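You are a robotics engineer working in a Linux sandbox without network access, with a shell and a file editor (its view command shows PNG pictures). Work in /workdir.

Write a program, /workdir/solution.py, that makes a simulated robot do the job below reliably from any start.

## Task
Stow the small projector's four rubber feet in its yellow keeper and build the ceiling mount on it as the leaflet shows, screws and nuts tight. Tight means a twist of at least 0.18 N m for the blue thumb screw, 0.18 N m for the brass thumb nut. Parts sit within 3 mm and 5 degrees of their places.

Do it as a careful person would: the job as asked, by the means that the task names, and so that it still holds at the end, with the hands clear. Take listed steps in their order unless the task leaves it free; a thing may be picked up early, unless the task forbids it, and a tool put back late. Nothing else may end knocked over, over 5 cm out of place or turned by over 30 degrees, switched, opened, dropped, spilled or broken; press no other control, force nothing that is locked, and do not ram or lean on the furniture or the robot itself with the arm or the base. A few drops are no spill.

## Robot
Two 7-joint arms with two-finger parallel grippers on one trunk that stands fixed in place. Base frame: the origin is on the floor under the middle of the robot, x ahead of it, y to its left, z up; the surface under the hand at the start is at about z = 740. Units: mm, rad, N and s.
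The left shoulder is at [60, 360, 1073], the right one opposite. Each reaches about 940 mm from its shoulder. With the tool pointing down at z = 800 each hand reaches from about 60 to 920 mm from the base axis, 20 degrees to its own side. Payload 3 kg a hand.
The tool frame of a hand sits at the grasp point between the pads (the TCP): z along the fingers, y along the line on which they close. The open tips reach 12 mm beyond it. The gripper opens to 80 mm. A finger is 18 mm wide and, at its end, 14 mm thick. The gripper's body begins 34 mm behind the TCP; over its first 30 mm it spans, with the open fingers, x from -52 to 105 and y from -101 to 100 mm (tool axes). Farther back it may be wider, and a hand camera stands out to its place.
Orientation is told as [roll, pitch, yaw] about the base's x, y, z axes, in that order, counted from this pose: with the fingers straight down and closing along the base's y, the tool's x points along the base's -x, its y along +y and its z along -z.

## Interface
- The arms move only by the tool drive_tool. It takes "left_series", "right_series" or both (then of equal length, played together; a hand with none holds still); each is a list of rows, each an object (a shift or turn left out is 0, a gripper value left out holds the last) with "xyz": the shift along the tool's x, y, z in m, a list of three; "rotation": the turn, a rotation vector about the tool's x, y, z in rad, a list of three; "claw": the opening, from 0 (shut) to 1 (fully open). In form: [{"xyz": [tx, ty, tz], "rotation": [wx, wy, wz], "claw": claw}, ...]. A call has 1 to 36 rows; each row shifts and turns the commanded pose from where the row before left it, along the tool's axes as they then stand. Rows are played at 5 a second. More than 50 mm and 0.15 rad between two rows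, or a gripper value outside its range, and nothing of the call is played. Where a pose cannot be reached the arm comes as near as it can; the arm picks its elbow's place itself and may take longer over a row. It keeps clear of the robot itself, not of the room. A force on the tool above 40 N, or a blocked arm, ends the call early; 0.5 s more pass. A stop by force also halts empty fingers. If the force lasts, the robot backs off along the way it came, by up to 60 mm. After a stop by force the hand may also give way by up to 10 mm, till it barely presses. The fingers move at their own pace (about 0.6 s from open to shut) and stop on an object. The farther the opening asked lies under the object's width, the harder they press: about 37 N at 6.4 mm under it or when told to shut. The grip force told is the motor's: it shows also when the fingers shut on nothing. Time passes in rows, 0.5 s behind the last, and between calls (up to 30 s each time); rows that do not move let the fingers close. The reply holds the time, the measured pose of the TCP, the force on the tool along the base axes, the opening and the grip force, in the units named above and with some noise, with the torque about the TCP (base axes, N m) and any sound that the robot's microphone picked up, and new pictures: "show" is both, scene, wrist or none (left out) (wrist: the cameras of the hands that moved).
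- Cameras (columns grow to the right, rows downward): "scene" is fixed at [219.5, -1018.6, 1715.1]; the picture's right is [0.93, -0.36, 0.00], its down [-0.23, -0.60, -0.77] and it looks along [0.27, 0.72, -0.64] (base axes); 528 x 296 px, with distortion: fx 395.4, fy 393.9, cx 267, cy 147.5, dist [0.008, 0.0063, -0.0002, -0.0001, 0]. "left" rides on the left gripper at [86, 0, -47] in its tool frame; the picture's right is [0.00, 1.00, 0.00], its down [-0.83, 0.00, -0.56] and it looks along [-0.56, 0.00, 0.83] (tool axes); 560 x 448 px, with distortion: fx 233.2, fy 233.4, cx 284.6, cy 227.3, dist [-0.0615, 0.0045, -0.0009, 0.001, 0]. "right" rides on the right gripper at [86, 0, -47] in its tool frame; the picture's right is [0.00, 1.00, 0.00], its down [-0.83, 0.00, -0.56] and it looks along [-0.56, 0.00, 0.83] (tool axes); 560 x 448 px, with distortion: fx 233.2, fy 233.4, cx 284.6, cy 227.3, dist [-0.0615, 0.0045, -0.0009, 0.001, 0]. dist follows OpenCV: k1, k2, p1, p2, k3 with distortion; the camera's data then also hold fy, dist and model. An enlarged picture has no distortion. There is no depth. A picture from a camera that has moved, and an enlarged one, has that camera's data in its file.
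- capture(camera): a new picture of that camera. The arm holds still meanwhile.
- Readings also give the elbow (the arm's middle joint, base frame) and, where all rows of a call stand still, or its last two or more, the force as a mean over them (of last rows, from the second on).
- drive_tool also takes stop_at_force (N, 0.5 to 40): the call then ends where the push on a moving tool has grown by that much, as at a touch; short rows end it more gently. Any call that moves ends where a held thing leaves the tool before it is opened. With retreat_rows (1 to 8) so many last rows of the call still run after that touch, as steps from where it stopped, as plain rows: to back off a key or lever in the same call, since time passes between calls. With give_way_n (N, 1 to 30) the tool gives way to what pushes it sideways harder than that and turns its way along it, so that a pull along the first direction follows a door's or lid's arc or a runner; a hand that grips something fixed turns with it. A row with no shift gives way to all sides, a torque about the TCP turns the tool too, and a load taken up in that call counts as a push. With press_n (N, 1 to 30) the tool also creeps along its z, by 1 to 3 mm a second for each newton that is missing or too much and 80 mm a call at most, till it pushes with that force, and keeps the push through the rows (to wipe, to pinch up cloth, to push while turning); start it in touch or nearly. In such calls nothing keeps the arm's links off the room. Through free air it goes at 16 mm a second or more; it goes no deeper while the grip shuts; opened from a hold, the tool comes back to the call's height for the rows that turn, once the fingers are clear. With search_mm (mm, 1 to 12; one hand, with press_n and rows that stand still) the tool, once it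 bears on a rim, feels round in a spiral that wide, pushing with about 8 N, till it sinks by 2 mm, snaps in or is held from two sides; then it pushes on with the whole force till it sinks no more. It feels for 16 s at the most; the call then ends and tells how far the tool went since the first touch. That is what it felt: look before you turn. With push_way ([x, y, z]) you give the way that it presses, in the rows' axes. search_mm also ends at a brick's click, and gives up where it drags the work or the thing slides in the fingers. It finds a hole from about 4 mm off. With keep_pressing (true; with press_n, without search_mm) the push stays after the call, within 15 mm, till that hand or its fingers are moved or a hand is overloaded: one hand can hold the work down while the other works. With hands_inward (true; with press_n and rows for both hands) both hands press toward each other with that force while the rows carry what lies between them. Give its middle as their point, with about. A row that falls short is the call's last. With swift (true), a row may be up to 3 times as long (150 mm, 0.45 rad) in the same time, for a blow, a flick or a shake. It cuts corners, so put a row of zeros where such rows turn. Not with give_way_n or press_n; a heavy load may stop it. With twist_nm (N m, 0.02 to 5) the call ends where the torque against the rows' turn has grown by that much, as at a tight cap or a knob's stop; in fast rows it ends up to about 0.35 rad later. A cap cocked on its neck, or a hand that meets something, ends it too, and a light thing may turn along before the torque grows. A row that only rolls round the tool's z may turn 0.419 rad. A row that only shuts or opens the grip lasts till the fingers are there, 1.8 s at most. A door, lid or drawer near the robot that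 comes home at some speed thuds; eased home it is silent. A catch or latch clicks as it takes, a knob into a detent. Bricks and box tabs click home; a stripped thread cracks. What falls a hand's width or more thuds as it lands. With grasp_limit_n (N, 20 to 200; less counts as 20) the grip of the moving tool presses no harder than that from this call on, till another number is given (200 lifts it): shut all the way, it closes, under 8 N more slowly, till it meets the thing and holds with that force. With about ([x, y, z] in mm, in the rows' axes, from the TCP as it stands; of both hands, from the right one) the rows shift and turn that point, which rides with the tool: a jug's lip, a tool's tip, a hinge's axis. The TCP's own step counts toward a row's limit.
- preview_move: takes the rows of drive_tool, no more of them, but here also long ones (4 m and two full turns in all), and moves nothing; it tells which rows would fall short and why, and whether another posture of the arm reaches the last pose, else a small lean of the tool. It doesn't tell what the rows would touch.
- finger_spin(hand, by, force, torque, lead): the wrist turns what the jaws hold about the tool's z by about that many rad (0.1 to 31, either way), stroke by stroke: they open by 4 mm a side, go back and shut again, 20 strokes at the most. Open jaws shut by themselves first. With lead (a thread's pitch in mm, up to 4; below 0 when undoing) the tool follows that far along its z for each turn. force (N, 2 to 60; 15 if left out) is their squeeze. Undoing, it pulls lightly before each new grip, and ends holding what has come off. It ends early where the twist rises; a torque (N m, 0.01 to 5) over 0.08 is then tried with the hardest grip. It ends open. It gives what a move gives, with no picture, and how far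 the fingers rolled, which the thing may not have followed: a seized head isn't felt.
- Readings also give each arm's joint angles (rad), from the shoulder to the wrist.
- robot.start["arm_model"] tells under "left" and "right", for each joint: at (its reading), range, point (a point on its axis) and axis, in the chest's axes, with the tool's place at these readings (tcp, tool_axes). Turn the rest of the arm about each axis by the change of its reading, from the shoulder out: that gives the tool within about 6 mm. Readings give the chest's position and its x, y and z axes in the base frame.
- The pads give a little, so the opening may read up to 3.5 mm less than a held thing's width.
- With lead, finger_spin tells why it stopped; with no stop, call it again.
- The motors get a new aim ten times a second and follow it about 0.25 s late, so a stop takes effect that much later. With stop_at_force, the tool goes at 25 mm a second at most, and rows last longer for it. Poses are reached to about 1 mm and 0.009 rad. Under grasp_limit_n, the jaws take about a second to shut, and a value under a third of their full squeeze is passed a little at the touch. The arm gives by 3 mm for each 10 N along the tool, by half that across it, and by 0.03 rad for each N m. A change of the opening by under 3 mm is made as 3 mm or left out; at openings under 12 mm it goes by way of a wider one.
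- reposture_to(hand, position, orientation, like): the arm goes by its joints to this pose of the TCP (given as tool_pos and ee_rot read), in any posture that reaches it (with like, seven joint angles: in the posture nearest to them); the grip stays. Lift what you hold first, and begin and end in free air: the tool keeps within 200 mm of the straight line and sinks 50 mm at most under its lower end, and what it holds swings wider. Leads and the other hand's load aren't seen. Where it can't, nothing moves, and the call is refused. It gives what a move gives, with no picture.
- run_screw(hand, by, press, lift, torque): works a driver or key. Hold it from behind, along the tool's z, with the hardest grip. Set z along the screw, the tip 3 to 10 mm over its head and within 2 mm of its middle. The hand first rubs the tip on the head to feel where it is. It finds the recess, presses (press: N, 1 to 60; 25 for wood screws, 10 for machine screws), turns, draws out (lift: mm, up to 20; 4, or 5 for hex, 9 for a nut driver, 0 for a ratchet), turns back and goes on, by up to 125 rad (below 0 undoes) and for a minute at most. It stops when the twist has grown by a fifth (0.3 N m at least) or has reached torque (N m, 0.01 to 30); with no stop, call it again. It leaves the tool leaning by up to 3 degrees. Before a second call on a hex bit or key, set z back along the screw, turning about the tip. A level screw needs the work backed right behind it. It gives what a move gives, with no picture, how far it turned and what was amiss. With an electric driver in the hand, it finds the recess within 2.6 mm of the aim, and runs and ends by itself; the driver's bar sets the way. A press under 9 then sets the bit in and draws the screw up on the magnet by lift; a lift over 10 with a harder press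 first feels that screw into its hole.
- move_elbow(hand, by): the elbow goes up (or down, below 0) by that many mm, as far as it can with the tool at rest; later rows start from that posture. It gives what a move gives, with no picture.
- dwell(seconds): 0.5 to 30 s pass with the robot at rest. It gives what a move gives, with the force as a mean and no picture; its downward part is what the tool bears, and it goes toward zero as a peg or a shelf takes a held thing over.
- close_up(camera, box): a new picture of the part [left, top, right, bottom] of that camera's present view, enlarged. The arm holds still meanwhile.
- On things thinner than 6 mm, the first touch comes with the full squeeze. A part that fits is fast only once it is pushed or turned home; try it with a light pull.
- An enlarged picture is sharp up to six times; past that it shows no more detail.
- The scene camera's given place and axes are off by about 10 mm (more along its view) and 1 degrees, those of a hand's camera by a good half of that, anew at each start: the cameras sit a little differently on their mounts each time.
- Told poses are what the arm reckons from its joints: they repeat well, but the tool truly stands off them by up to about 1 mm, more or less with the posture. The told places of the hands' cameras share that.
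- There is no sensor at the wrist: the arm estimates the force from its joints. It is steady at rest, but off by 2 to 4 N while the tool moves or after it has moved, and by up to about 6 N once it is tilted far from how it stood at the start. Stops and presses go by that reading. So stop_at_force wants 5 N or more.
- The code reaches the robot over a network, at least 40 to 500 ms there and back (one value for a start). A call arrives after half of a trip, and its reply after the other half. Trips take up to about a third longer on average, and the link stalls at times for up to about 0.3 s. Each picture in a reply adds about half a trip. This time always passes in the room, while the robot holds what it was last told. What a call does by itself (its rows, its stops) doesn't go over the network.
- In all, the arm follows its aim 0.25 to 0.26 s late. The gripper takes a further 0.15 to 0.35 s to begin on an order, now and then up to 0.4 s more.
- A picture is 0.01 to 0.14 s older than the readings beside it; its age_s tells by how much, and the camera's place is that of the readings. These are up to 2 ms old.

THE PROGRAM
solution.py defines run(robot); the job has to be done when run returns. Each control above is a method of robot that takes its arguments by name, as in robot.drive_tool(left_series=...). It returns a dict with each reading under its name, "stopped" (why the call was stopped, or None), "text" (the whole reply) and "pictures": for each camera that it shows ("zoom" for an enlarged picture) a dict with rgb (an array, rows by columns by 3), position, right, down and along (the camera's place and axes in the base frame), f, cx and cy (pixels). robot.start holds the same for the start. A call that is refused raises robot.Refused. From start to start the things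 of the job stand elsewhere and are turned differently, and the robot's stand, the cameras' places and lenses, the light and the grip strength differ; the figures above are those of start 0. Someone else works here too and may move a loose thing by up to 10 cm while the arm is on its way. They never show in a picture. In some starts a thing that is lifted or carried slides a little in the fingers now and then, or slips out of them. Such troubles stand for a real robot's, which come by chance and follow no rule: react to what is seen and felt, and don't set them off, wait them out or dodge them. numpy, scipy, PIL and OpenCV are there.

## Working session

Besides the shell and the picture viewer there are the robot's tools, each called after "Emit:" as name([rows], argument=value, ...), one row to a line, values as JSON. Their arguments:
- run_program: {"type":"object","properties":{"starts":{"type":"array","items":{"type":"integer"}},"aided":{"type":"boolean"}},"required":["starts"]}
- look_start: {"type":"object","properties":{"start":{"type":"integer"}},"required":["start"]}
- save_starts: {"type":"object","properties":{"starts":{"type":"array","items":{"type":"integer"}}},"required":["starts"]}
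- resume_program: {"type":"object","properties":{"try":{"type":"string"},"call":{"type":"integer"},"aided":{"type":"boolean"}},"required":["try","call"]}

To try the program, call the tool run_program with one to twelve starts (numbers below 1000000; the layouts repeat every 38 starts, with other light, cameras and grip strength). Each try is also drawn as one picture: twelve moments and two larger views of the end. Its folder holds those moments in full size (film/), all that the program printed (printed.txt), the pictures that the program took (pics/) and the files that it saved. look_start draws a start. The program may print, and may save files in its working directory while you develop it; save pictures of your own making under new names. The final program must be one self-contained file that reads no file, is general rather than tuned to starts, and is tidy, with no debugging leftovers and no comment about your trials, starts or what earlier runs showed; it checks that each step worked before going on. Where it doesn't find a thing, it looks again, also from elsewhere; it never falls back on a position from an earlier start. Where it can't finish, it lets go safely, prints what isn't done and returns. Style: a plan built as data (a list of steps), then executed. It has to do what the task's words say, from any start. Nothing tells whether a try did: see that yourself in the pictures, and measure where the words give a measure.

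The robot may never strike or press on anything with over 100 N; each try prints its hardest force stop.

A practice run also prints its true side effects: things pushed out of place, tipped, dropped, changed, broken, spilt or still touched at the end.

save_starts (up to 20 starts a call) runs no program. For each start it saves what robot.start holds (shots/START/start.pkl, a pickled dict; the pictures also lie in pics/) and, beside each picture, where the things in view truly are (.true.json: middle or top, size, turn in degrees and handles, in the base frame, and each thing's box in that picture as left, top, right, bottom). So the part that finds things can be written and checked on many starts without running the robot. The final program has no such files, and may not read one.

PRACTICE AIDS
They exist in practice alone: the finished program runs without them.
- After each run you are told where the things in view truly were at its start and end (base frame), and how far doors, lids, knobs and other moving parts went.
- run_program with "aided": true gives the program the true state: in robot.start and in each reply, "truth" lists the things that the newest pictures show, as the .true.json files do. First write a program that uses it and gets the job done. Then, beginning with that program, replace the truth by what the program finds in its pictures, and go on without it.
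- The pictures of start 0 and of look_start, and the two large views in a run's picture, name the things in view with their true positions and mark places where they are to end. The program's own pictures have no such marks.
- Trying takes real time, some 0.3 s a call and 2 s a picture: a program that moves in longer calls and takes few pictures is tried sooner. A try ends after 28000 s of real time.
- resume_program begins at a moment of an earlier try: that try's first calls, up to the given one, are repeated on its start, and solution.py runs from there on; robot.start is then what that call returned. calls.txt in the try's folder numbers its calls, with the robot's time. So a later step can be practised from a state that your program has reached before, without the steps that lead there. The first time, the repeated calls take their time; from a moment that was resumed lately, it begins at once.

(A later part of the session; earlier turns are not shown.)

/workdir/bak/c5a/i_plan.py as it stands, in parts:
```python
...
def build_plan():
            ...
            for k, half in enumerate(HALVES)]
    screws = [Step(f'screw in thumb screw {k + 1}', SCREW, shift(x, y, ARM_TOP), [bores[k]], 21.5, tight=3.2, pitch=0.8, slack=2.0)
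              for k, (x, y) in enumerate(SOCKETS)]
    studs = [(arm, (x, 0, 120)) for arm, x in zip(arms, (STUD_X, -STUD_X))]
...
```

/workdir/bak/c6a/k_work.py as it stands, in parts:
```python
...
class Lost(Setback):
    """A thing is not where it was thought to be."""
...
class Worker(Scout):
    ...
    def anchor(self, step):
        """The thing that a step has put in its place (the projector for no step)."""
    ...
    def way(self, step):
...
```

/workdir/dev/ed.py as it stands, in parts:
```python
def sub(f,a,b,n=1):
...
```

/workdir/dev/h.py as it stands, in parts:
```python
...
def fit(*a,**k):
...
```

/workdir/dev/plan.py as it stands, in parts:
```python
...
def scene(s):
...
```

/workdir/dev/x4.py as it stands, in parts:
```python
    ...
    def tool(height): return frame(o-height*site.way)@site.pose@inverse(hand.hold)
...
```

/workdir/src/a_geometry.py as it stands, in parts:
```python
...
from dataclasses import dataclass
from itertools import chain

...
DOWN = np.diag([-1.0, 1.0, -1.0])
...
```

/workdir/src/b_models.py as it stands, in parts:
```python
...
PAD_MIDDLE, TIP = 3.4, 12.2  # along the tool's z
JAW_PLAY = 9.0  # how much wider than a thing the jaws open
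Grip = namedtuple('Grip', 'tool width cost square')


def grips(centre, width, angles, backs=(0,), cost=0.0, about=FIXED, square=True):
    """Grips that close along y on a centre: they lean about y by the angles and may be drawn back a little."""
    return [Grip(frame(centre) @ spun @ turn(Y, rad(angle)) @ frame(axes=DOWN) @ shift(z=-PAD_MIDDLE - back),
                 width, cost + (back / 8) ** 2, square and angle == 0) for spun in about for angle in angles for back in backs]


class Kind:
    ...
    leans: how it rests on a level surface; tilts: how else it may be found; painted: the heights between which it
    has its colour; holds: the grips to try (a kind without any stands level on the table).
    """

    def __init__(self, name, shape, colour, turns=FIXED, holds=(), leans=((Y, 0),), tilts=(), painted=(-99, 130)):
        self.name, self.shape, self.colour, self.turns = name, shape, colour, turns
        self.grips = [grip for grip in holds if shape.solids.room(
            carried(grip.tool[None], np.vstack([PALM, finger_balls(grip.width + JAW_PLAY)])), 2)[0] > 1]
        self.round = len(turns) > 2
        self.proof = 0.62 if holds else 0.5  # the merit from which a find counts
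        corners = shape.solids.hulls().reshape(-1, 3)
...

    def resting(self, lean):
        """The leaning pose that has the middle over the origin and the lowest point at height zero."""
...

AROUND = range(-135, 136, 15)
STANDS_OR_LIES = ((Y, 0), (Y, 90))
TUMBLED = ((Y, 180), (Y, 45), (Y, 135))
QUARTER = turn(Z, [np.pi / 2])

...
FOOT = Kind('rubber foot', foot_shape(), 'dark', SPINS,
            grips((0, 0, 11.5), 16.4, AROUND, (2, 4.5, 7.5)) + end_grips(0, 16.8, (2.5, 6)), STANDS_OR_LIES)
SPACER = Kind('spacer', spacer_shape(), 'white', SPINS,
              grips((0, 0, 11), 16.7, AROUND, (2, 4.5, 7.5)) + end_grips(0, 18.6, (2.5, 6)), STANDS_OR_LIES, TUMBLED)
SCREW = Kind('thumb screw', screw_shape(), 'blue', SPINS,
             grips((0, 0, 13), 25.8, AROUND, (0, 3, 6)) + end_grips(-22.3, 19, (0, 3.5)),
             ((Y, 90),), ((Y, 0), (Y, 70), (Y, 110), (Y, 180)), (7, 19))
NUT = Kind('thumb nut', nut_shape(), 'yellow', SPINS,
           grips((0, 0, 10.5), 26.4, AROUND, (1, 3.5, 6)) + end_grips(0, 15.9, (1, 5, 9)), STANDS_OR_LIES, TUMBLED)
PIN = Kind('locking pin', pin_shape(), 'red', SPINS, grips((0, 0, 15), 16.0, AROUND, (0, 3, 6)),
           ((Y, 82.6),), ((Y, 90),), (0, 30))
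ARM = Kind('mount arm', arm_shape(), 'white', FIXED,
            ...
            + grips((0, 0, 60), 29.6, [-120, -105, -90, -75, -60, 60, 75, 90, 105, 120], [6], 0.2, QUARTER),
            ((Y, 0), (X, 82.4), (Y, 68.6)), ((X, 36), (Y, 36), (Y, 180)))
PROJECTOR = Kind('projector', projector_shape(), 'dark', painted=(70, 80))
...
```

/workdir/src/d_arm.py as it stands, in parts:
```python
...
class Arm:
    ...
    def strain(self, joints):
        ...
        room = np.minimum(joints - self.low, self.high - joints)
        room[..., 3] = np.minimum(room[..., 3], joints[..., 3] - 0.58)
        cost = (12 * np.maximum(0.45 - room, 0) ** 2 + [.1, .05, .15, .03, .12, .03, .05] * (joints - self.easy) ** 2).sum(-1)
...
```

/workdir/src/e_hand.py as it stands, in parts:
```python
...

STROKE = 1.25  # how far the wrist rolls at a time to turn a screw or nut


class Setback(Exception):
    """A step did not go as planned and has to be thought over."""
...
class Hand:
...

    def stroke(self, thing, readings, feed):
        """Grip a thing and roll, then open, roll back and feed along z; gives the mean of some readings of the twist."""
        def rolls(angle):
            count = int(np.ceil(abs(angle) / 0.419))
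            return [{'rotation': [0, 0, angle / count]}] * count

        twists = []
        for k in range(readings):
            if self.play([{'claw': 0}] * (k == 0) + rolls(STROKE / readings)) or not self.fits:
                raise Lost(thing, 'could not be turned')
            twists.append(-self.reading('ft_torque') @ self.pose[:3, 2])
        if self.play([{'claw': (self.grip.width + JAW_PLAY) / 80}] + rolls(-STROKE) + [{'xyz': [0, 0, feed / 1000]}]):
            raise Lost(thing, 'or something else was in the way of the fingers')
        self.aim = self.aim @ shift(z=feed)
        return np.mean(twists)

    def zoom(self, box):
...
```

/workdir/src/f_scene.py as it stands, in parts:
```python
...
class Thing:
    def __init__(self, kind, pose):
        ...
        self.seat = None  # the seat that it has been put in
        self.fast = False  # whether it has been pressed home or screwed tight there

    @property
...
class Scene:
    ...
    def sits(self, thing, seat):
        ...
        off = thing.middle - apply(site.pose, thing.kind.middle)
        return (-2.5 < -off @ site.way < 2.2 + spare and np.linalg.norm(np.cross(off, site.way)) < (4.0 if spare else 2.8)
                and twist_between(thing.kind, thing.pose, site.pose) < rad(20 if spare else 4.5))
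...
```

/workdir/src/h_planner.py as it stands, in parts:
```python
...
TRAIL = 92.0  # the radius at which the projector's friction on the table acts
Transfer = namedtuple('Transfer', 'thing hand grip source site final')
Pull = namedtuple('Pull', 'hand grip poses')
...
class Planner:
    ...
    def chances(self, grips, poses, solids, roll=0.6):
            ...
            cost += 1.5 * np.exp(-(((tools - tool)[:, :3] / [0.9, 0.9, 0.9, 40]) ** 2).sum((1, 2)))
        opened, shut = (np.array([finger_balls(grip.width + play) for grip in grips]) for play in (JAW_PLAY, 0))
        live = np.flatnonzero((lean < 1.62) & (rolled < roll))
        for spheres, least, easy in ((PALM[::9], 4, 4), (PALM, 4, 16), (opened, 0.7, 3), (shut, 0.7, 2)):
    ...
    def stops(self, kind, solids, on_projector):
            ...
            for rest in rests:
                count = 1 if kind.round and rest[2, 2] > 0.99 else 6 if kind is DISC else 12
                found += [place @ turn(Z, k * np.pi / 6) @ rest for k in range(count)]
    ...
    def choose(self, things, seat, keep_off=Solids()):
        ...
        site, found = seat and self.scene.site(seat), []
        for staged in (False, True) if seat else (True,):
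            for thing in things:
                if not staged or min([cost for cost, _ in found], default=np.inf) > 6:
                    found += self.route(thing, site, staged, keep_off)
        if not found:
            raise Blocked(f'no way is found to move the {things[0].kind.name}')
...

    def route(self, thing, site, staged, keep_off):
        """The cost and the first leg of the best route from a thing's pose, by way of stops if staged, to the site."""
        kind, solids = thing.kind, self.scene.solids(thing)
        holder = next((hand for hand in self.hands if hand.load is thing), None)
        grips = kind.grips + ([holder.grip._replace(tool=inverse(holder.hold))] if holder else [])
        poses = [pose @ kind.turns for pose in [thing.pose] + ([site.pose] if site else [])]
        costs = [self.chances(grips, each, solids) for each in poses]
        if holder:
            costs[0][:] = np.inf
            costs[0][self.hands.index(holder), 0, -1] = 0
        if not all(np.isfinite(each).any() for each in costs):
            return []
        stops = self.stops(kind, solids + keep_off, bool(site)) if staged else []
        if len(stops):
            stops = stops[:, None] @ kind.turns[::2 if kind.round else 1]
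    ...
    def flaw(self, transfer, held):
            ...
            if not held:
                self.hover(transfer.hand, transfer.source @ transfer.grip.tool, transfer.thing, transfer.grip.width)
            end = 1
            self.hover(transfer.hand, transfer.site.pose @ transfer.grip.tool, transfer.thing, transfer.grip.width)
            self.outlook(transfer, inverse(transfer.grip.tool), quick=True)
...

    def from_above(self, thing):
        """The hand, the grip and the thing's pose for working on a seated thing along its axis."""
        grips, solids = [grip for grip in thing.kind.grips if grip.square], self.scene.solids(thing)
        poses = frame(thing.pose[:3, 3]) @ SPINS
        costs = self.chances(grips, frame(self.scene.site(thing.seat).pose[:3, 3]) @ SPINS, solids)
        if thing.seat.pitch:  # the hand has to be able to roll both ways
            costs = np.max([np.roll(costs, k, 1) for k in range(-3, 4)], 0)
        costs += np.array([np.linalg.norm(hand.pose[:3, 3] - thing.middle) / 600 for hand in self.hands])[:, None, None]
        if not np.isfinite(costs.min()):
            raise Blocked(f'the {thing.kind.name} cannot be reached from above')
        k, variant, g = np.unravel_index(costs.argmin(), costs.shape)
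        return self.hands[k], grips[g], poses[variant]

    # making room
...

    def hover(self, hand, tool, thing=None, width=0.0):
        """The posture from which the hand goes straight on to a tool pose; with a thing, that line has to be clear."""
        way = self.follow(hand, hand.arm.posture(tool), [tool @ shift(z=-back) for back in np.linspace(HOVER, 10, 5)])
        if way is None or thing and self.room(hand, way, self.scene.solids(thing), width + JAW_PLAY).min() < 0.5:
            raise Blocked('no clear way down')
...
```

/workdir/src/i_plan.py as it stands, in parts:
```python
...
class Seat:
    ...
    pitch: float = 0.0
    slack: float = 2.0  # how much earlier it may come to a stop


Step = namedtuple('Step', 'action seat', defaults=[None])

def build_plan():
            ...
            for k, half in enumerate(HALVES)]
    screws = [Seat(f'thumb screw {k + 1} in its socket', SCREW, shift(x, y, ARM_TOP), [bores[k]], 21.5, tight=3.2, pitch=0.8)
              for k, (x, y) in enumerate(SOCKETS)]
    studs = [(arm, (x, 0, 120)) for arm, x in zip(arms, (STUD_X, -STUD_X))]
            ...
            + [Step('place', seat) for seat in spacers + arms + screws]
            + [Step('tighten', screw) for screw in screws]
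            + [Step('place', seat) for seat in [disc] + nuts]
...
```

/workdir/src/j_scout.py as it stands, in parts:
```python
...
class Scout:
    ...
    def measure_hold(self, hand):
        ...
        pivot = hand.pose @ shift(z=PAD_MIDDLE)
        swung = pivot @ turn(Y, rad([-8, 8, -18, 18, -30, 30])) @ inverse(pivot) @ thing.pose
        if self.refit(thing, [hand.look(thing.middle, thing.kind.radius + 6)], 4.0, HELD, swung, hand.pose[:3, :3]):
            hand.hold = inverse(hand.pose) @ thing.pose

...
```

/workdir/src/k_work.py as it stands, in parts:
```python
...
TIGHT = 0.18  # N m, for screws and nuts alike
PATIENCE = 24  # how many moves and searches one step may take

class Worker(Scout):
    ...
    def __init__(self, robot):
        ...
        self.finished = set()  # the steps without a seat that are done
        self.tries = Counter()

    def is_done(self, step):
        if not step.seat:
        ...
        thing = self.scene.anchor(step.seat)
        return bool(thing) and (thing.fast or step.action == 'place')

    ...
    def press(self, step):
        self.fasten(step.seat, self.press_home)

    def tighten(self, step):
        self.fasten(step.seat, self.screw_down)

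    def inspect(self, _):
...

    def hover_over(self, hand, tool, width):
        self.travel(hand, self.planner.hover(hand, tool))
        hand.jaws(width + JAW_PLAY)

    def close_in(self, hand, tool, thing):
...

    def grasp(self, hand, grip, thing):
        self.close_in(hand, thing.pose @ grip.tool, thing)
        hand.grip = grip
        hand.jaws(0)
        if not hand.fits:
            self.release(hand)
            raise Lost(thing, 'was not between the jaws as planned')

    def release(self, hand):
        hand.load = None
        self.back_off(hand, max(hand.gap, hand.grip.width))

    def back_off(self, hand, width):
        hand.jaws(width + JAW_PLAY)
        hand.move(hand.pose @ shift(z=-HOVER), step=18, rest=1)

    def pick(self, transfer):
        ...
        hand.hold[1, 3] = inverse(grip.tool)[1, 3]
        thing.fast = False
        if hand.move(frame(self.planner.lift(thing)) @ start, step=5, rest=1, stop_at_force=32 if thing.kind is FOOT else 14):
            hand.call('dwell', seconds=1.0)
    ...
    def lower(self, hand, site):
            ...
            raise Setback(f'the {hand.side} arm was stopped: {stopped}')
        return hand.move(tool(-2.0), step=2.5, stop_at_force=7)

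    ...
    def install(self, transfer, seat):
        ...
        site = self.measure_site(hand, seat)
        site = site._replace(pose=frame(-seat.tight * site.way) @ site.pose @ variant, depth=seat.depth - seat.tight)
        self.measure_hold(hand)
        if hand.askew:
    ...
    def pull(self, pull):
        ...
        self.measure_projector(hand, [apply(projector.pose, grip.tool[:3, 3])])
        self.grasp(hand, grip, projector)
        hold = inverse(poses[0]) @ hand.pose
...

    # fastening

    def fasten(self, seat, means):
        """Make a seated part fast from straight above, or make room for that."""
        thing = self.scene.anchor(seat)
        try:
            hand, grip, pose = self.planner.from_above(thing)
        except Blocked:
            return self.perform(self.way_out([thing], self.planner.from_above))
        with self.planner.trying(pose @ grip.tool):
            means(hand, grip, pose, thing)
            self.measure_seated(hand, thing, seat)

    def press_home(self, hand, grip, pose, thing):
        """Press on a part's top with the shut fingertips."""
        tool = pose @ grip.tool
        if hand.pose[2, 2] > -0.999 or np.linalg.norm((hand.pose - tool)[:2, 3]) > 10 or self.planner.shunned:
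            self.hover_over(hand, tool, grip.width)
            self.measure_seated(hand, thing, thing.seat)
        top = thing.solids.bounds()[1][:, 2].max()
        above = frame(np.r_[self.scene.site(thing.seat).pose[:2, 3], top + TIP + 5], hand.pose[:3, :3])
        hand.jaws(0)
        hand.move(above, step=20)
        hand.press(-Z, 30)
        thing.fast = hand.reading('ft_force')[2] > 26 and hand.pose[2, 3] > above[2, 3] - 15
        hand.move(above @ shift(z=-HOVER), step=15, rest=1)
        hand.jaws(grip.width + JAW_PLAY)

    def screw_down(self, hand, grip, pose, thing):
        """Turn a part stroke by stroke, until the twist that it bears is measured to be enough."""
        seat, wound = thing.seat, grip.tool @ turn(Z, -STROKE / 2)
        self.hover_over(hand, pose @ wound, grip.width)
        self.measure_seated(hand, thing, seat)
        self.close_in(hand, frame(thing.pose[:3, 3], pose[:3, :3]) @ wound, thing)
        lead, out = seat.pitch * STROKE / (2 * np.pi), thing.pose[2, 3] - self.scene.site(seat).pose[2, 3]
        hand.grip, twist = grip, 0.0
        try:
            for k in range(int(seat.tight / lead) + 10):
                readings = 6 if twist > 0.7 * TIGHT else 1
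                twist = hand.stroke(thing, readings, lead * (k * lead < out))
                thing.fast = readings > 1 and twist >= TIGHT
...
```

View /workdir/m1.png

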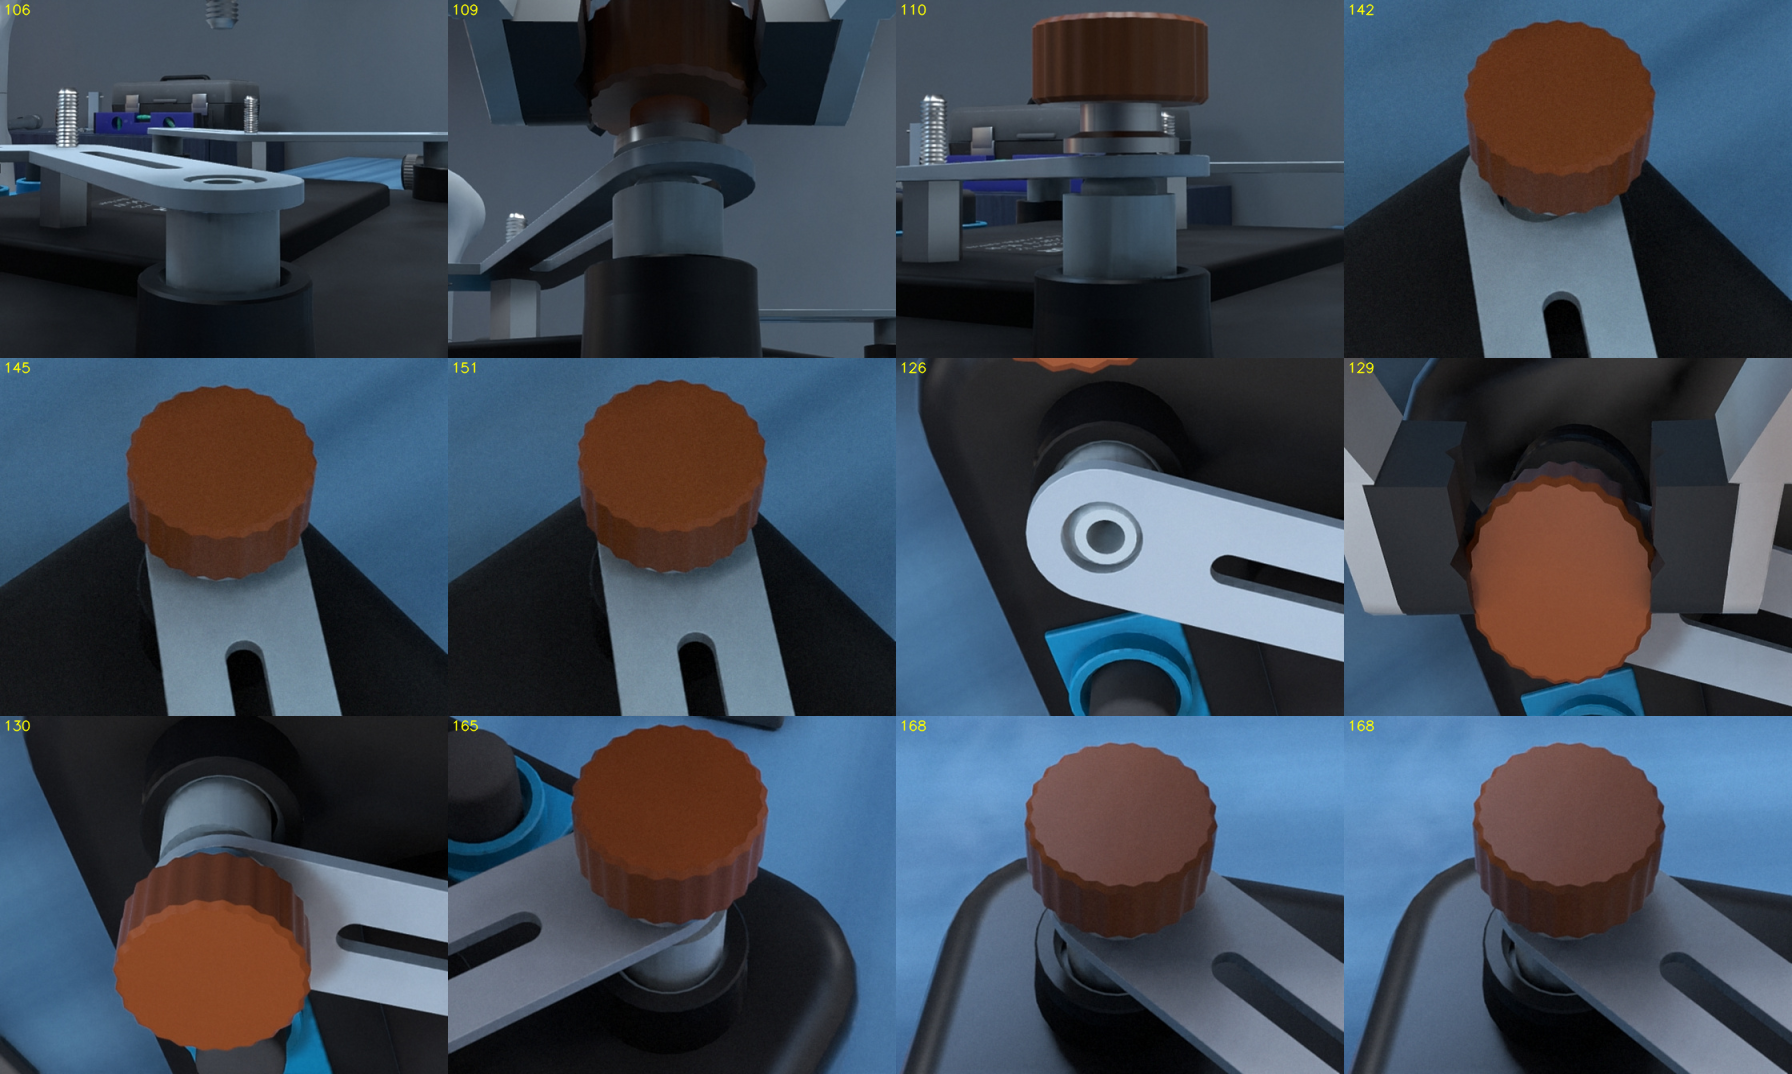

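```bash
cd /workdir
grep -n "checkpoint step 30" runs/031_start1/log.txt; sed -n '1180,1215p' runs/031_start1/calls.txt | cut -c1-220; cat runs/031_start1/printed.txt | head; sed -n 1,40p dev/x1.py
```

```text
459:== checkpoint step 30 call 1167 t 1532.0 cpu 90
1180 1583.2 s reposture_to
1181 1586.6 s reposture_to
1182 1587.7 s dwell
1183 1587.9 s close_up
1184 1590.2 s reposture_to
1185 1591.4 s dwell
1186 1591.5 s close_up
1187 1594.0 s reposture_to
1188 1595.1 s dwell
1189 1595.2 s close_up
1190 1598.2 s reposture_to
1191 1599.3 s dwell
1192 1599.5 s close_up
1193 1606.7 s reposture_to
1194 1610.2 s reposture_to
1195 1612.0 s reposture_to
1196 1612.8 s drive_tool
1197 1612.9 s close_up
1198 1613.1 s close_up
1199 1615.8 s drive_tool
1200 1617.6 s drive_tool
1201 1619.0 s drive_tool
1202 1620.8 s drive_tool
1203 1622.3 s drive_tool
1204 1623.9 s drive_tool
1205 1626.5 s reposture_to
1206 1628.4 s reposture_to
1207 1631.9 s reposture_to
1208 1633.0 s dwell
1209 1633.1 s close_up
1210 1635.4 s reposture_to
1211 1636.5 s dwell
1212 1636.6 s close_up
1213 1639.1 s reposture_to
1214 1640.2 s dwell
1215 1640.3 s close_up
ENOUGH at 30 t 1801 cpu 152 | pull | pull | pull | 30:right arm finds no clear path | 30:right arm finds no clear path | 30:right arm finds no clear path | 30:right arm finds no clear path | 30:right arm finds no clear path (9 events)
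LASTSTEP=11
def snap(h,p,r=22):
    LOG['p']=LOG.get('p',0)+1; v=h.look(p,r); cv2.imwrite('snap%02d.png'%LOG['p'],v.rgb[::-1,::-1,::-1]); print('   snap',LOG['p'],h.pose[:3,3],h.reading('ft_force'))
def lower(self,hand,target,way,depth):
    tool=lambda height: frame(-height * way) @ target @ inverse(hand.hold)
    p=target[:3,3]-[0,0,6]
    hand.move(tool(depth + 8), step=25)
    for d in (depth+2,depth-3,depth-9,4,2,0,-1):
        hand.move(tool(d), step=2.5,stop_at_force=7); snap(hand,p)
    hand.jaws(35); snap(hand,p)
    raise SystemError
Worker.lower=lower
```

```bash
cd /workdir; cp -r src bak/c8a; cat dev/ed.py; cat > dev/t.py <<'E'
exec(open('/workdir/dev/ed.py').read())
# ---- grips
sub('b','''JAW_PLAY = 9.0  # how much wider than a thing the jaws open
Grip = namedtuple('Grip', 'tool width cost square')


def grips(centre, width, angles, backs=(0,), cost=0.0, about=FIXED, square=True):
    """Grips that close along y on a centre: they lean about y by the angles and may be drawn back a little."""
    return [Grip(frame(centre) @ spun @ turn(Y, rad(angle)) @ frame(axes=DOWN) @ shift(z=-PAD_MIDDLE - back),
                 width, cost + (back / 8) ** 2, square and angle == 0) for spun in about for angle in angles for back in backs]
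''','''LENS = np.array([86.0, 0.0, -47.0])  # in the tool's frame
Grip = namedtuple('Grip', 'tool width opening cost square')


def grips(centre, width, angles, backs=(0,), cost=0.0, about=FIXED, square=True):
    """Grips that close along y on a centre: they lean about y by the angles and may be drawn back a little."""
    return [Grip(frame(centre) @ spun @ turn(Y, rad(angle)) @ frame(axes=DOWN) @ shift(z=-PAD_MIDDLE - back), width, width + 9,
                 cost + (back / 8) ** 2, square and angle == 0) for spun in about for angle in angles for back in backs]


def head_on(tool):
    """Whether the camera looks along a turned part that the tool holds, so that its tilt doesn't show."""
    return abs(unit(apply(tool, LENS - PAD_MIDDLE * Z) - tool[:3, 3])[2]) > 0.92
''')
sub('b','''    has its colour; holds: the grips to try (a kind without any stands level on the table).
    """

    def __init__(self, name, shape, colour, turns=FIXED, holds=(), leans=((Y, 0),), tilts=(), painted=(-99, 130)):
        self.name, self.shape, self.colour, self.turns = name, shape, colour, turns
        self.grips = [grip for grip in holds if shape.solids.room(
            carried(grip.tool[None], np.vstack([PALM, finger_balls(grip.width + JAW_PLAY)])), 2)[0] > 1]
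        self.round = len(turns) > 2
''','''    has its colour; holds: the grips to try (a kind without any stands level on the table); spares: more grips, only
    to get it out of an awkward place.
    """

    def __init__(self, name, shape, colour, turns=FIXED, holds=(), leans=((Y, 0),), tilts=(), painted=(-99, 130), spares=()):
        self.name, self.shape, self.colour, self.turns = name, shape, colour, turns
        self.round = len(turns) > 2
        self.grips = [grip._replace(cost=grip.cost + 3 * (self.round and head_on(grip.tool))) for grip in self.fitting(holds)]
        self.spares = self.fitting(self.varied([*holds, *spares], 1500)) if holds else []
''')
sub('b','''    def resting(self, lean):''','''    def fitting(self, holds):
        """The grips in which the open hand is clear of the thing itself."""
        spheres = [carried(grip.tool[None], np.vstack([PALM, finger_balls(grip.opening)])) for grip in holds]
        return list(compress(holds, self.shape.solids.room(np.vstack(spheres), 2) > 1)) if holds else []

    def varied(self, holds, count):
        """Grips near the given ones: off the pads' middle, leaning a little otherwise, and with the jaws less open."""
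        random, pad = np.random.default_rng(0), shift(z=PAD_MIDDLE)
        jogs = random.uniform(-1, 1, (count, 7)) * [5.5, 0, 1, 0, 0.15, 0, 0.13 * self.round]
        return [Grip(turn(Z, jog[6]) @ grip.tool @ pad @ from_twist(jog[:6]) @ inverse(pad), grip.width, grip.width + 5,
                     grip.cost + 1 + (jog[0] / 6) ** 2, False) for grip, jog in zip(cycle(holds), jogs)]

    def resting(self, lean):''')
sub('a','from itertools import chain','from itertools import chain, compress, cycle')
sub('b','''AROUND = range(-135, 136, 15)
STANDS_OR_LIES = ((Y, 0), (Y, 90))
TUMBLED = ((Y, 180), (Y, 45), (Y, 135))
''','''AROUND, BACKWARDS = range(-135, 136, 15), range(150, 211, 15)
ANY_SIDE = ((Y, 0), (Y, 90), (Y, 180))
PROPPED = ((Y, 45), (Y, 135))
''')
sub('b','''end_grips(0, 16.8, (2.5, 6)), STANDS_OR_LIES)''','''end_grips(0, 16.8, (2.5, 6)), ANY_SIDE[:2])''')
sub('b','''end_grips(0, 18.6, (2.5, 6)), STANDS_OR_LIES, TUMBLED)''','''end_grips(0, 18.6, (2.5, 6)), ANY_SIDE, PROPPED,
              spares=grips((0, 0, 6), 16.7, [*AROUND, *BACKWARDS], (2, 7.5)))''')
sub('b','''             ((Y, 90),), ((Y, 0), (Y, 70), (Y, 110), (Y, 180)), (7, 19))''','''             ANY_SIDE[1:], ((Y, 0), (Y, 70), (Y, 110)), (7, 19),
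             grips((0, 0, 13), 25.8, BACKWARDS, (3, 6)) + grips((0, 0, -15), 4.5, [*AROUND, *BACKWARDS], (2, 5, 7), 0.5))''')
sub('b','''end_grips(0, 15.9, (1, 5, 9)), STANDS_OR_LIES, TUMBLED)''','''end_grips(0, 15.9, (1, 5, 9)), ANY_SIDE, PROPPED,
           spares=grips((0, 0, 10.5), 26.4, BACKWARDS, (3.5, 6)))''')
sub('b','''           ((Y, 82.6),), ((Y, 90),), (0, 30))''','''           ((Y, 82.6),), ((Y, 90),), (0, 30), grips((0, 0, -15), 7.1, AROUND, (4, 7), 0.5))''')
sub('b','''            ((Y, 0), (X, 82.4), (Y, 68.6)), ((X, 36), (Y, 36), (Y, 180)))''','''            ((Y, 0), (X, 82.4), (Y, 68.6)), ((X, 36), (Y, 36), (Y, 180)),
            spares=[grip for z in (12, 35, 55) for grip in grips((0, 0, z), 29.6, [*AROUND, *BACKWARDS], (0, 6), 0.5, SPINS[:7:6])])''')
sub('b','''LABEL = ''','''# For centring an arm's end round its spacer: grips across each of its legs.
LEG_GRIPS = {side: grips((27.3, 44.7 * side, -1.5), 23.0, [-20, 0, 20], [4.5], about=turn(Z, side * np.arctan2(72, 44)) @ HALVES)
             for side in (-1, 1)}
LABEL = ''')
# ---- arm
sub('d','joints[..., 3] - 0.58','joints[..., 3] - 0.78')
# ---- planner
sub('h','''        opened, shut = (np.array([finger_balls(grip.width + play) for grip in grips]) for play in (JAW_PLAY, 0))
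''','''        opened, shut = np.array([[finger_balls(grip.opening), finger_balls(grip.width)] for grip in grips]).swapaxes(0, 1)
''')
sub('h','rest[2, 2] > 0.99 else','abs(rest[2, 2]) > 0.99 else')
sub('h','''        for staged in (False, True) if seat else (True,):
            for thing in things:
                if not staged or min([cost for cost, _ in found], default=np.inf) > 6:
                    found += self.route(thing, site, staged, keep_off)
''','''        for effort, enough in [(DIRECT, 0), (STAGED, 6), (AWKWARD, 12)][not seat:]:
            for thing in things:
                if min([cost for cost, _ in found], default=np.inf) > enough:
                    found += self.route(thing, site, effort, keep_off)
''')
sub('h','''    def route(self, thing, site, staged, keep_off):
        """The cost and the first leg of the best route from a thing's pose, by way of stops if staged, to the site."""
        kind, solids = thing.kind, self.scene.solids(thing)
        holder = next((hand for hand in self.hands if hand.load is thing), None)
        grips = kind.grips + ([holder.grip._replace(tool=inverse(holder.hold))] if holder else [])
        poses = [pose @ kind.turns for pose in [thing.pose] + ([site.pose] if site else [])]
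        costs = [self.chances(grips, each, solids) for each in poses]
        if holder:
            costs[0][:] = np.inf
            costs[0][self.hands.index(holder), 0, -1] = 0
        if not all(np.isfinite(each).any() for each in costs):
            return []
        stops = self.stops(kind, solids + keep_off, bool(site)) if staged else []
''','''    def route(self, thing, site, effort, keep_off):
        """The cost and the first leg of the best route from a thing's pose to the site."""
        kind, solids = thing.kind, self.scene.solids(thing)
        holder = next((hand for hand in self.hands if hand.load is thing), None)
        poses, extra = [pose @ kind.turns for pose in [thing.pose] + ([site.pose] if site else [])], []
        if holder:
            extra = [holder.grip._replace(tool=inverse(holder.hold))]
        elif effort == AWKWARD:
            cost = self.chances(kind.spares, poses[0], solids).min((0, 1))
            extra = [kind.spares[k] for k in np.argsort(cost)[:min(30, np.isfinite(cost).sum())]]
        grips = kind.grips + extra
        costs = [self.chances(grips, each, solids) for each in poses]
        if holder:
            costs[0][:] = np.inf
            costs[0][self.hands.index(holder), 0, -1] = 0
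        if site:
            costs[1][..., [grip.opening - grip.width < 8 for grip in grips]] = np.inf
        if not all(np.isfinite(each).any() for each in costs):
            return []
        stops = [] if effort == DIRECT else self.stops(kind, solids + keep_off, bool(site))
''')
sub('h','''Transfer = namedtuple''','''DIRECT, STAGED, AWKWARD = range(3)  # routes in one go, by way of stops, and beginning with a spare grip
Transfer = namedtuple''')
sub('h','''transfer.source @ transfer.grip.tool, transfer.thing, transfer.grip.width)''','''transfer.source @ transfer.grip.tool, transfer.thing, transfer.grip.opening)''')
sub('h','''transfer.site.pose @ transfer.grip.tool, transfer.thing, transfer.grip.width)''','''transfer.site.pose @ transfer.grip.tool, transfer.thing, transfer.grip.opening)''')
sub('h','def hover(self, hand, tool, thing=None, width=0.0)','def hover(self, hand, tool, thing=None, opening=0.0)')
sub('h','width + JAW_PLAY).min() < 0.5','opening).min() < 0.5')
E
python dev/t.py; grep -n "JAW_PLAY\|grip.width" src/*.py | cut -c1-170
```

```text
def sub(f,a,b,n=1):
    f='/workdir/src/'+[x for x in __import__('os').listdir('/workdir/src') if x.startswith(f)][0]
    s=open(f).read(); assert s.count(a)>=1,(f,a); assert n!=1 or s.count(a)==1,('ambiguous',f,a); open(f,'w').write(s.replace(a,b) if n==0 else s.replace(a,b,n))
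src/b_models.py:205:        return [Grip(turn(Z, jog[6]) @ grip.tool @ pad @ from_twist(jog[:6]) @ inverse(pad), grip.width, grip.width + 5,
src/e_hand.py:68:        return abs(self.gap - self.grip.width + 1) < 3.5
src/e_hand.py:137:        if self.play([{'claw': (self.grip.width + JAW_PLAY) / 80}] + rolls(-STROKE) + [{'xyz': [0, 0, feed / 1000]}]):
src/h_planner.py:52:        opened, shut = np.array([[finger_balls(grip.opening), finger_balls(grip.width)] for grip in grips]).swapaxes(0, 1)
src/h_planner.py:116:            costs[1][..., [grip.opening - grip.width < 8 for grip in grips]] = np.inf
src/h_planner.py:335:        thing, hand, site, gap = transfer.thing, transfer.hand, transfer.site, transfer.grip.width
src/k_work.py:144:        hand.jaws(width + JAW_PLAY)
src/k_work.py:166:        self.back_off(hand, max(hand.gap, hand.grip.width))
src/k_work.py:169:        hand.jaws(width + JAW_PLAY)
src/k_work.py:175:        self.hover_over(hand, thing.pose @ grip.tool, grip.width)
src/k_work.py:241:        self.hover_over(hand, projector.pose @ grip.tool, grip.width)
src/k_work.py:267:            self.hover_over(hand, tool, grip.width)
src/k_work.py:276:        hand.jaws(grip.width + JAW_PLAY)
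src/k_work.py:281:        self.hover_over(hand, pose @ wound, grip.width)
src/k_work.py:294:            self.back_off(hand, grip.width)
```

```bash
cd /workdir; cat > dev/t.py <<'E'
exec(open('/workdir/dev/ed.py').read())
sub('b','''LENS = np.array([86.0, 0.0, -47.0])  # in the tool's frame
Grip = namedtuple('Grip', 'tool width opening cost square')''','''TO_LENS = unit([86, 0, -50])  # from the pads, in the tool's axes
Grip = namedtuple('Grip', 'tool width opening cost square spare', defaults=[False, False])''')
sub('b','''    return abs(unit(apply(tool, LENS - PAD_MIDDLE * Z) - tool[:3, 3])[2]) > 0.92''','''    return tool[2, :3] @ TO_LENS > 0.92''')
sub('b','(jog[0] / 6) ** 2, False)','(jog[0] / 6) ** 2, spare=True)')
sub('h','[grip.opening - grip.width < 8 for grip in grips]','[grip.spare for grip in grips]')
sub('h','''    def from_above(self, thing):
        """The hand, the grip and the thing's pose for working on a seated thing along its axis."""
        grips, solids = [grip for grip in thing.kind.grips if grip.square], self.scene.solids(thing)
        poses = frame(thing.pose[:3, 3]) @ SPINS
        costs = self.chances(grips, frame(self.scene.site(thing.seat).pose[:3, 3]) @ SPINS, solids)
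        if thing.seat.pitch:  # the hand has to be able to roll both ways
            costs = np.max([np.roll(costs, k, 1) for k in range(-3, 4)], 0)
        costs += np.array([np.linalg.norm(hand.pose[:3, 3] - thing.middle) / 600 for hand in self.hands])[:, None, None]
        if not np.isfinite(costs.min()):
            raise Blocked(f'the {thing.kind.name} cannot be reached from above')
        k, variant, g = np.unravel_index(costs.argmin(), costs.shape)
        return self.hands[k], grips[g], poses[variant]
''','''    def in_place(self, thing, grips, poses, roll=0):
        """The best hand, grip and pose for working on a seated thing; the hand can roll on by so many poses each way."""
        costs = self.chances(grips, poses, self.scene.solids(thing))
        costs = np.max([np.roll(costs, k, 1) for k in range(-roll, roll + 1)], 0)
        costs += np.array([np.linalg.norm(hand.pose[:3, 3] - thing.middle) / 600 for hand in self.hands])[:, None, None]
        if not np.isfinite(costs.min()):
            raise Blocked(f'the {thing.kind.name} cannot be reached from above')
        k, variant, g = np.unravel_index(costs.argmin(), costs.shape)
        return self.hands[k], grips[g], poses[variant]

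    def along_axis(self, thing):
        poses = frame(self.scene.site(thing.seat).pose[:3, 3]) @ SPINS
        return self.in_place(thing, [grip for grip in thing.kind.grips if grip.square], poses, 3 * bool(thing.seat.pitch))

    def across_leg(self, screw):
        arm = self.scene.anchor(screw.seat.clamps)
        pose = self.scene.site(arm.seat).pose
        return self.in_place(arm, LEG_GRIPS[np.sign(apply(inverse(pose), screw.middle)[1])], pose[None])
''')
# ---- plan
sub('i','''    slack: float = 2.0  # how much earlier it may come to a stop
''','''    slack: float = 2.0  # how much earlier it may come to a stop
    slide: float = 0.0  # the stretch before the tight one that it slides by itself
    clamps: 'Seat' = None
''')
sub('i','''[bores[k]], 21.5, tight=3.2, pitch=0.8)
              for k''','''[bores[k]], 21.5, tight=3.2, pitch=0.8,
                   slide=7.0, clamps=arms[k // 2]) for k''')
sub('i','''            + [Step('tighten', screw) for screw in screws]''','''            + [Step(action, screw) for action in ('align', 'tighten') for screw in screws]''')
# ---- scene
sub('f','''        self.fast = False  # whether it has been pressed home or screwed tight there
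''','''        self.aligned = False  # whether what it clamps there has been centred under it
        self.fast = False  # whether it has been pressed home or screwed tight there
''')
sub('f','''(-2.5 < -off @ site.way < 2.2 + spare''','''(-3 < -off @ site.way < 2.2 + spare + seat.pitch''')
# ---- hand
sub('e','''    def stroke(self, thing, readings, feed):
        """Grip a thing and roll, then open, roll back and feed along z; gives the mean of some readings of the twist."""
        def rolls(angle):
            count = int(np.ceil(abs(angle) / 0.419))
            return [{'rotation': [0, 0, angle / count]}] * count

        twists = []
        for k in range(readings):
            if self.play([{'claw': 0}] * (k == 0) + rolls(STROKE / readings)) or not self.fits:
                raise Lost(thing, 'could not be turned')
            twists.append(-self.reading('ft_torque') @ self.pose[:3, 2])
        if self.play([{'claw': (self.grip.width + JAW_PLAY) / 80}] + rolls(-STROKE) + [{'xyz': [0, 0, feed / 1000]}]):
            raise Lost(thing, 'or something else was in the way of the fingers')
        self.aim = self.aim @ shift(z=feed)
        return np.mean(twists)
''','''    def roll(self, thing, angle, shut, feed=0.0):
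        """Shut the jaws on a thing or open them, roll about z and feed along it; gives the twist read at the end."""
        count = int(np.ceil(abs(angle) / 0.419))
        jaws = [{'claw': 0 if shut else self.grip.opening / 80}] * (shut != self.fits)
        if self.play(jaws + [{'xyz': [0, 0, feed / count / 1000], 'rotation': [0, 0, angle / count]}] * count) or shut != self.fits:
            raise Lost(thing, 'could not be turned')
        self.aim = self.aim @ shift(z=feed) @ turn(Z, angle)
        return -self.reading('ft_torque') @ self.pose[:3, 2]
''')
sub('e','''STROKE = 1.25  # how far the wrist rolls at a time to turn a screw or nut


''','')
# ---- scout
sub('j','''        swung = pivot @ turn(Y, rad([-8, 8, -18, 18, -30, 30])) @ inverse(pivot) @ thing.pose
''','''        swung = pivot @ turn(Y, rad([-8, 8, -18, 18, -30, 30])) @ inverse(pivot) @ thing.pose
        swung = [] if thing.kind.round and head_on(inverse(hand.hold)) else swung
''')
# ---- work
sub('k','''PATIENCE = 24''','''STROKE = 1.25  # how far the wrist rolls at a time to turn them
PATIENCE = 24''')
sub('k','''        self.tries = Counter()
''','''        self.tries = Counter()
        self.sunk = Counter()  # how far the part in each seat has been screwed down
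''')
sub('k','''(thing.fast or step.action == 'place')''','''(thing.fast or {'place': True, 'align': thing.aligned}.get(step.action, False))''')
sub('k','''        self.fasten(step.seat, self.press_home)

    def tighten(self, step):
        self.fasten(step.seat, self.screw_down)
''','''        self.work_on(step, self.planner.along_axis, self.press_home)

    def align(self, step):
        self.work_on(step, self.planner.across_leg, self.centre_arm)

    def tighten(self, step):
        self.work_on(step, self.planner.along_axis, self.screw_down)
''')
sub('k','''    def hover_over(self, hand, tool, width):
        self.travel(hand, self.planner.hover(hand, tool))
        hand.jaws(width + JAW_PLAY)
''','''    def hover_over(self, hand, pose, grip):
        self.travel(hand, self.planner.hover(hand, pose @ grip.tool))
        hand.grip = grip
        hand.jaws(grip.opening)
''')
sub('k','''    def grasp(self, hand, grip, thing):
        self.close_in(hand, thing.pose @ grip.tool, thing)
        hand.grip = grip
''','''    def grasp(self, hand, pose, thing):
        self.close_in(hand, pose @ hand.grip.tool, thing)
''')
sub('k','''        hand.load = None
        self.back_off(hand, max(hand.gap, hand.grip.width))

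    def back_off(self, hand, width):
        hand.jaws(width + JAW_PLAY)
''','''        hand.load = None
        hand.jaws(max(hand.grip.opening, hand.gap + 6))
        self.back_off(hand)

    def back_off(self, hand):
''')
sub('k','''        self.hover_over(hand, thing.pose @ grip.tool, grip.width)
        self.sight(hand, thing, 7.0)
        self.grasp(hand, grip, thing)
''','''        self.hover_over(hand, thing.pose, grip)
        self.sight(hand, thing, 7.0)
        self.grasp(hand, thing.pose, thing)
''')
sub('k','''        thing.fast = False
        if hand.move(frame''','''        thing.fast = thing.aligned = False
        if hand.move(frame''')
sub('k','return hand.move(tool(-2.0), step=2.5, stop_at_force=7)','return hand.move(tool(-2.0), step=2.0, stop_at_force=7)')
sub('k','''        site = site._replace(pose=frame(-seat.tight * site.way) @ site.pose @ variant, depth=seat.depth - seat.tight)
''','''        short = seat.tight + seat.slide
        site = site._replace(pose=frame(-short * site.way) @ site.pose @ variant, depth=seat.depth - short)
''')
sub('k','''        self.release(hand)
        self.measure_seated(hand, thing, seat)
''','''        self.release(hand)
        self.sunk[seat] = 0.0
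        self.measure_seated(hand, thing, seat)
''')
sub('k','''        self.hover_over(hand, projector.pose @ grip.tool, grip.width)
''','''        self.hover_over(hand, projector.pose, grip)
''')
sub('k','self.grasp(hand, grip, projector)','self.grasp(hand, projector.pose, projector)')
s=open('/workdir/src/k_work.py').read(); s=s[:s.index('    # fastening')]+'''    # fastening

    def work_on(self, step, access, means):
        """Work on a seated part by some means, or make room for that."""
        thing = self.scene.anchor(step.seat)
        try:
            hand, grip, pose = access(thing)
        except Blocked:
            return self.perform(self.way_out([thing], access))
        with self.planner.trying(pose @ grip.tool):
            means(hand, grip, pose, thing)

    def press_home(self, hand, grip, pose, thing):
        """Press on a part's top with the shut fingertips."""
        if hand.pose[2, 2] > -0.999 or np.linalg.norm((hand.pose - pose)[:2, 3]) > 10 or self.planner.shunned:
            self.hover_over(hand, pose, grip)
            self.measure_seated(hand, thing, thing.seat)
        top = thing.solids.bounds()[1][:, 2].max()
        above = frame(np.r_[self.scene.site(thing.seat).pose[:2, 3], top + TIP + 5], hand.pose[:3, :3])
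        hand.jaws(0)
        hand.move(above, step=20)
        hand.press(-Z, 30)
        thing.fast = hand.reading('ft_force')[2] > 26 and hand.pose[2, 3] > above[2, 3] - 15
        hand.move(above @ shift(z=-HOVER), step=15, rest=1)
        hand.jaws(grip.opening)
        self.measure_seated(hand, thing, thing.seat)

    def centre_arm(self, hand, grip, pose, screw):
        """Pinch an arm's leg where it belongs, so that its end drops round the spacer's step if it has ridden up."""
        arm = self.scene.anchor(screw.seat.clamps)
        self.hover_over(hand, pose, grip)
        self.measure_projector(hand, [screw.pose[:3, 3]])
        self.grasp(hand, self.scene.projector.pose @ arm.seat.pose, arm)
        self.release(hand)
        if self.offset_under(hand, arm, screw) > 1.8 and len(self.planner.shunned) < 2:
            raise Setback('the mount arm does not lie flat on its spacer')
        screw.aligned = True

    def screw_down(self, hand, grip, pose, thing):
        """Turn a part stroke by stroke with the hardest grip, until the twist that it bears is measured to be enough."""
        seat, grip = thing.seat, grip._replace(tool=grip.tool @ turn(Z, -STROKE / 2))
        self.hover_over(hand, pose, grip)
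        self.measure_seated(hand, thing, seat)
        self.close_in(hand, frame(thing.pose[:3, 3], pose[:3, :3]) @ grip.tool, thing)
        lead, idle, twists = seat.pitch * STROKE / (2 * np.pi), [], []
        try:
            for _ in range(int(seat.tight / lead) + 14):
                readings = 6 if twists else 1  # once the twist seems to rise, it is read often
                twists += [hand.roll(thing, STROKE / readings, shut=True) for _ in range(readings)]
                idle.append(hand.roll(thing, -STROKE, False, lead * (self.sunk[seat] < seat.tight and readings == 1)))
                if np.mean(twists[-readings:]) - np.mean(idle + [0]) < 0.7 * TIGHT:
                    self.sunk[seat], twists = self.sunk[seat] + lead, []
                elif len(twists) > 12 and np.mean(twists[-12:]) - np.mean(idle) >= TIGHT:
                    thing.fast = self.sunk[seat] > seat.tight - 1.5
                    break
            if twists and not thing.fast:
                for angle in (STROKE, -STROKE) * 4:
                    hand.roll(thing, angle, shut=angle < 0)
                self.sunk[seat], thing.aligned = self.sunk[seat] - 4 * lead, False
                raise Setback(f'the {thing.kind.name} jammed')
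        finally:
            hand.jaws(grip.opening)
            self.back_off(hand)
        self.measure_seated(hand, thing, seat)
'''
open('/workdir/src/k_work.py','w').write(s)
s=open('/workdir/src/j_scout.py').read().rstrip('\n')+'''

    def offset_under(self, hand, arm, screw):
        """How far an arm's hole lies beside the socket of a screw."""
        scene = self.scene
        views = self.measure_projector(hand, [screw.pose[:3, 3]])
        socket, pose = scene.projector.pose @ screw.seat.pose, arm.pose
        hole = inverse(arm.seat.pose) @ screw.seat.pose
        found = max((fit(ARM.shape, pose, [view for view in views if view], TILTED, scene.solids(arm), search, 2.0)
                     for search in (0.0, 4.0)), key=evidence)
        return abs((inverse(socket) @ found.pose @ hole)[0, 3])

'''
open('/workdir/src/j_scout.py','w').write(s)
sub('j','''HELD = ''','''TILTED = (1.5, 1.5, 1.0, 0.015, 0.015, 0.015)
HELD = ''')
E
python dev/t.py; cat dev/build.sh dev/env.py dev/from.sh; grep -n "from_above\|\.fasten\|stroke\|back_off" dev/*.py | cut -c1-150
```

```text
#!/bin/bash
cd /workdir; cat src/*.py $(for e in "$@"; do echo dev/$e.py; done) > solution.py; python -c "import ast;ast.parse(open('solution.py').read())" && wc -l solution.py
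import glob,pickle,sys,json,os,time
os.environ.setdefault('OPENBLAS_NUM_THREADS','1')
for _f in sorted(glob.glob('/workdir/src/*.py')): exec(compile(open(_f).read(),_f,'exec'))
np.set_printoptions(precision=2,suppress=True,linewidth=170)
def draw(view,items,blockers=None,gamma=0.7,size=None):
    im=(255*(view.rgb/255.)**gamma).astype(np.uint8).copy()
    for k,(sh,po) in enumerate(items):
        p,t=view.edges(sh,po,blockers or Solids(),most=1500)
        for u in view.project(apply(po,p)): cv2.circle(im,tuple(np.round(u*16).astype(int)),12,[(0,255,0),(255,0,255),(0,255,255)][k%3],-1,cv2.LINE_AA,4)
    return im
def sheet(ims,out,cols=3,scale=1.0,rot=True,labels=None):
    w,h=int(560*scale),int(448*scale); o=[]
    for k,m in enumerate(ims):
        m=cv2.resize(m[::-1,::-1] if rot else m,(w,h),interpolation=cv2.INTER_AREA).copy()
        if labels: cv2.putText(m,str(labels[k]),(3,14),0,0.45,(255,255,0),1,cv2.LINE_AA)
        o.append(m)
    while len(o)%cols: o.append(o[0]*0)
    cv2.imwrite(out,np.vstack([np.hstack(o[i:i+cols]) for i in range(0,len(o),cols)])[...,::-1])
def camT(p):
    T=np.eye(4); u,_,v=np.linalg.svd(np.array([p['right'],p['down'],p['along']]).T); T[:3,:3]=u@v; T[:3,3]=p['position']; return T
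#!/bin/bash
# from.sh RUN K : choose checkpoint for resume_program, prints call no.
d=$(ls -d /workdir/runs/$1*|head -1); echo $d/ck$2.pkl > /workdir/dev/from.txt; grep "checkpoint step $2 " $d/log.txt
dev/h.py:38:    if control=='finger_spin': print('   spin[%d] %.1f rad z %.2f'%(LOG['calls'],r['fingers rolled'],self.pose[2,3]),self.reading('ft_forc
dev/h.py:70:def a_stroke(h,r,thing,n,feed): TW.append('%s%d/%d'%('*'*(n>1),100*r,100*h.reading('ft_torque')[2]))
dev/h.py:71:wrap_method(Hand,'stroke',None,a_stroke)
dev/h.py:73:    if TW: print('   strokes',len(TW),*TW,h.reading('ft_force')); del TW[:]
dev/h.py:74:wrap_method(Worker,'back_off',a_back)
dev/sim.py:14:        try: w.planner.from_above(t); t.fast=True
dev/sim.py:15:        except Blocked: perform(w.way_out([t],w.planner.from_above))
dev/sim.py:16:    w.perform,w.fasten,w.search=perform,fasten,lambda *a:None; w.finished={plan[0],plan[-1]}
dev/t.py:8:sub('h','''    def from_above(self, thing):
dev/t.py:56:sub('e','''    def stroke(self, thing, readings, feed):
dev/t.py:97:sub('k','''        self.fasten(step.seat, self.press_home)
dev/t.py:100:        self.fasten(step.seat, self.screw_down)
dev/t.py:124:        self.back_off(hand, max(hand.gap, hand.grip.width))
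dev/t.py:126:    def back_off(self, hand, width):
dev/t.py:130:        self.back_off(hand)
dev/t.py:132:    def back_off(self, hand):
dev/t.py:198:        """Turn a part stroke by stroke with the hardest grip, until the twist that it bears is measured to be enough."""
dev/t.py:221:            self.back_off(hand)
```

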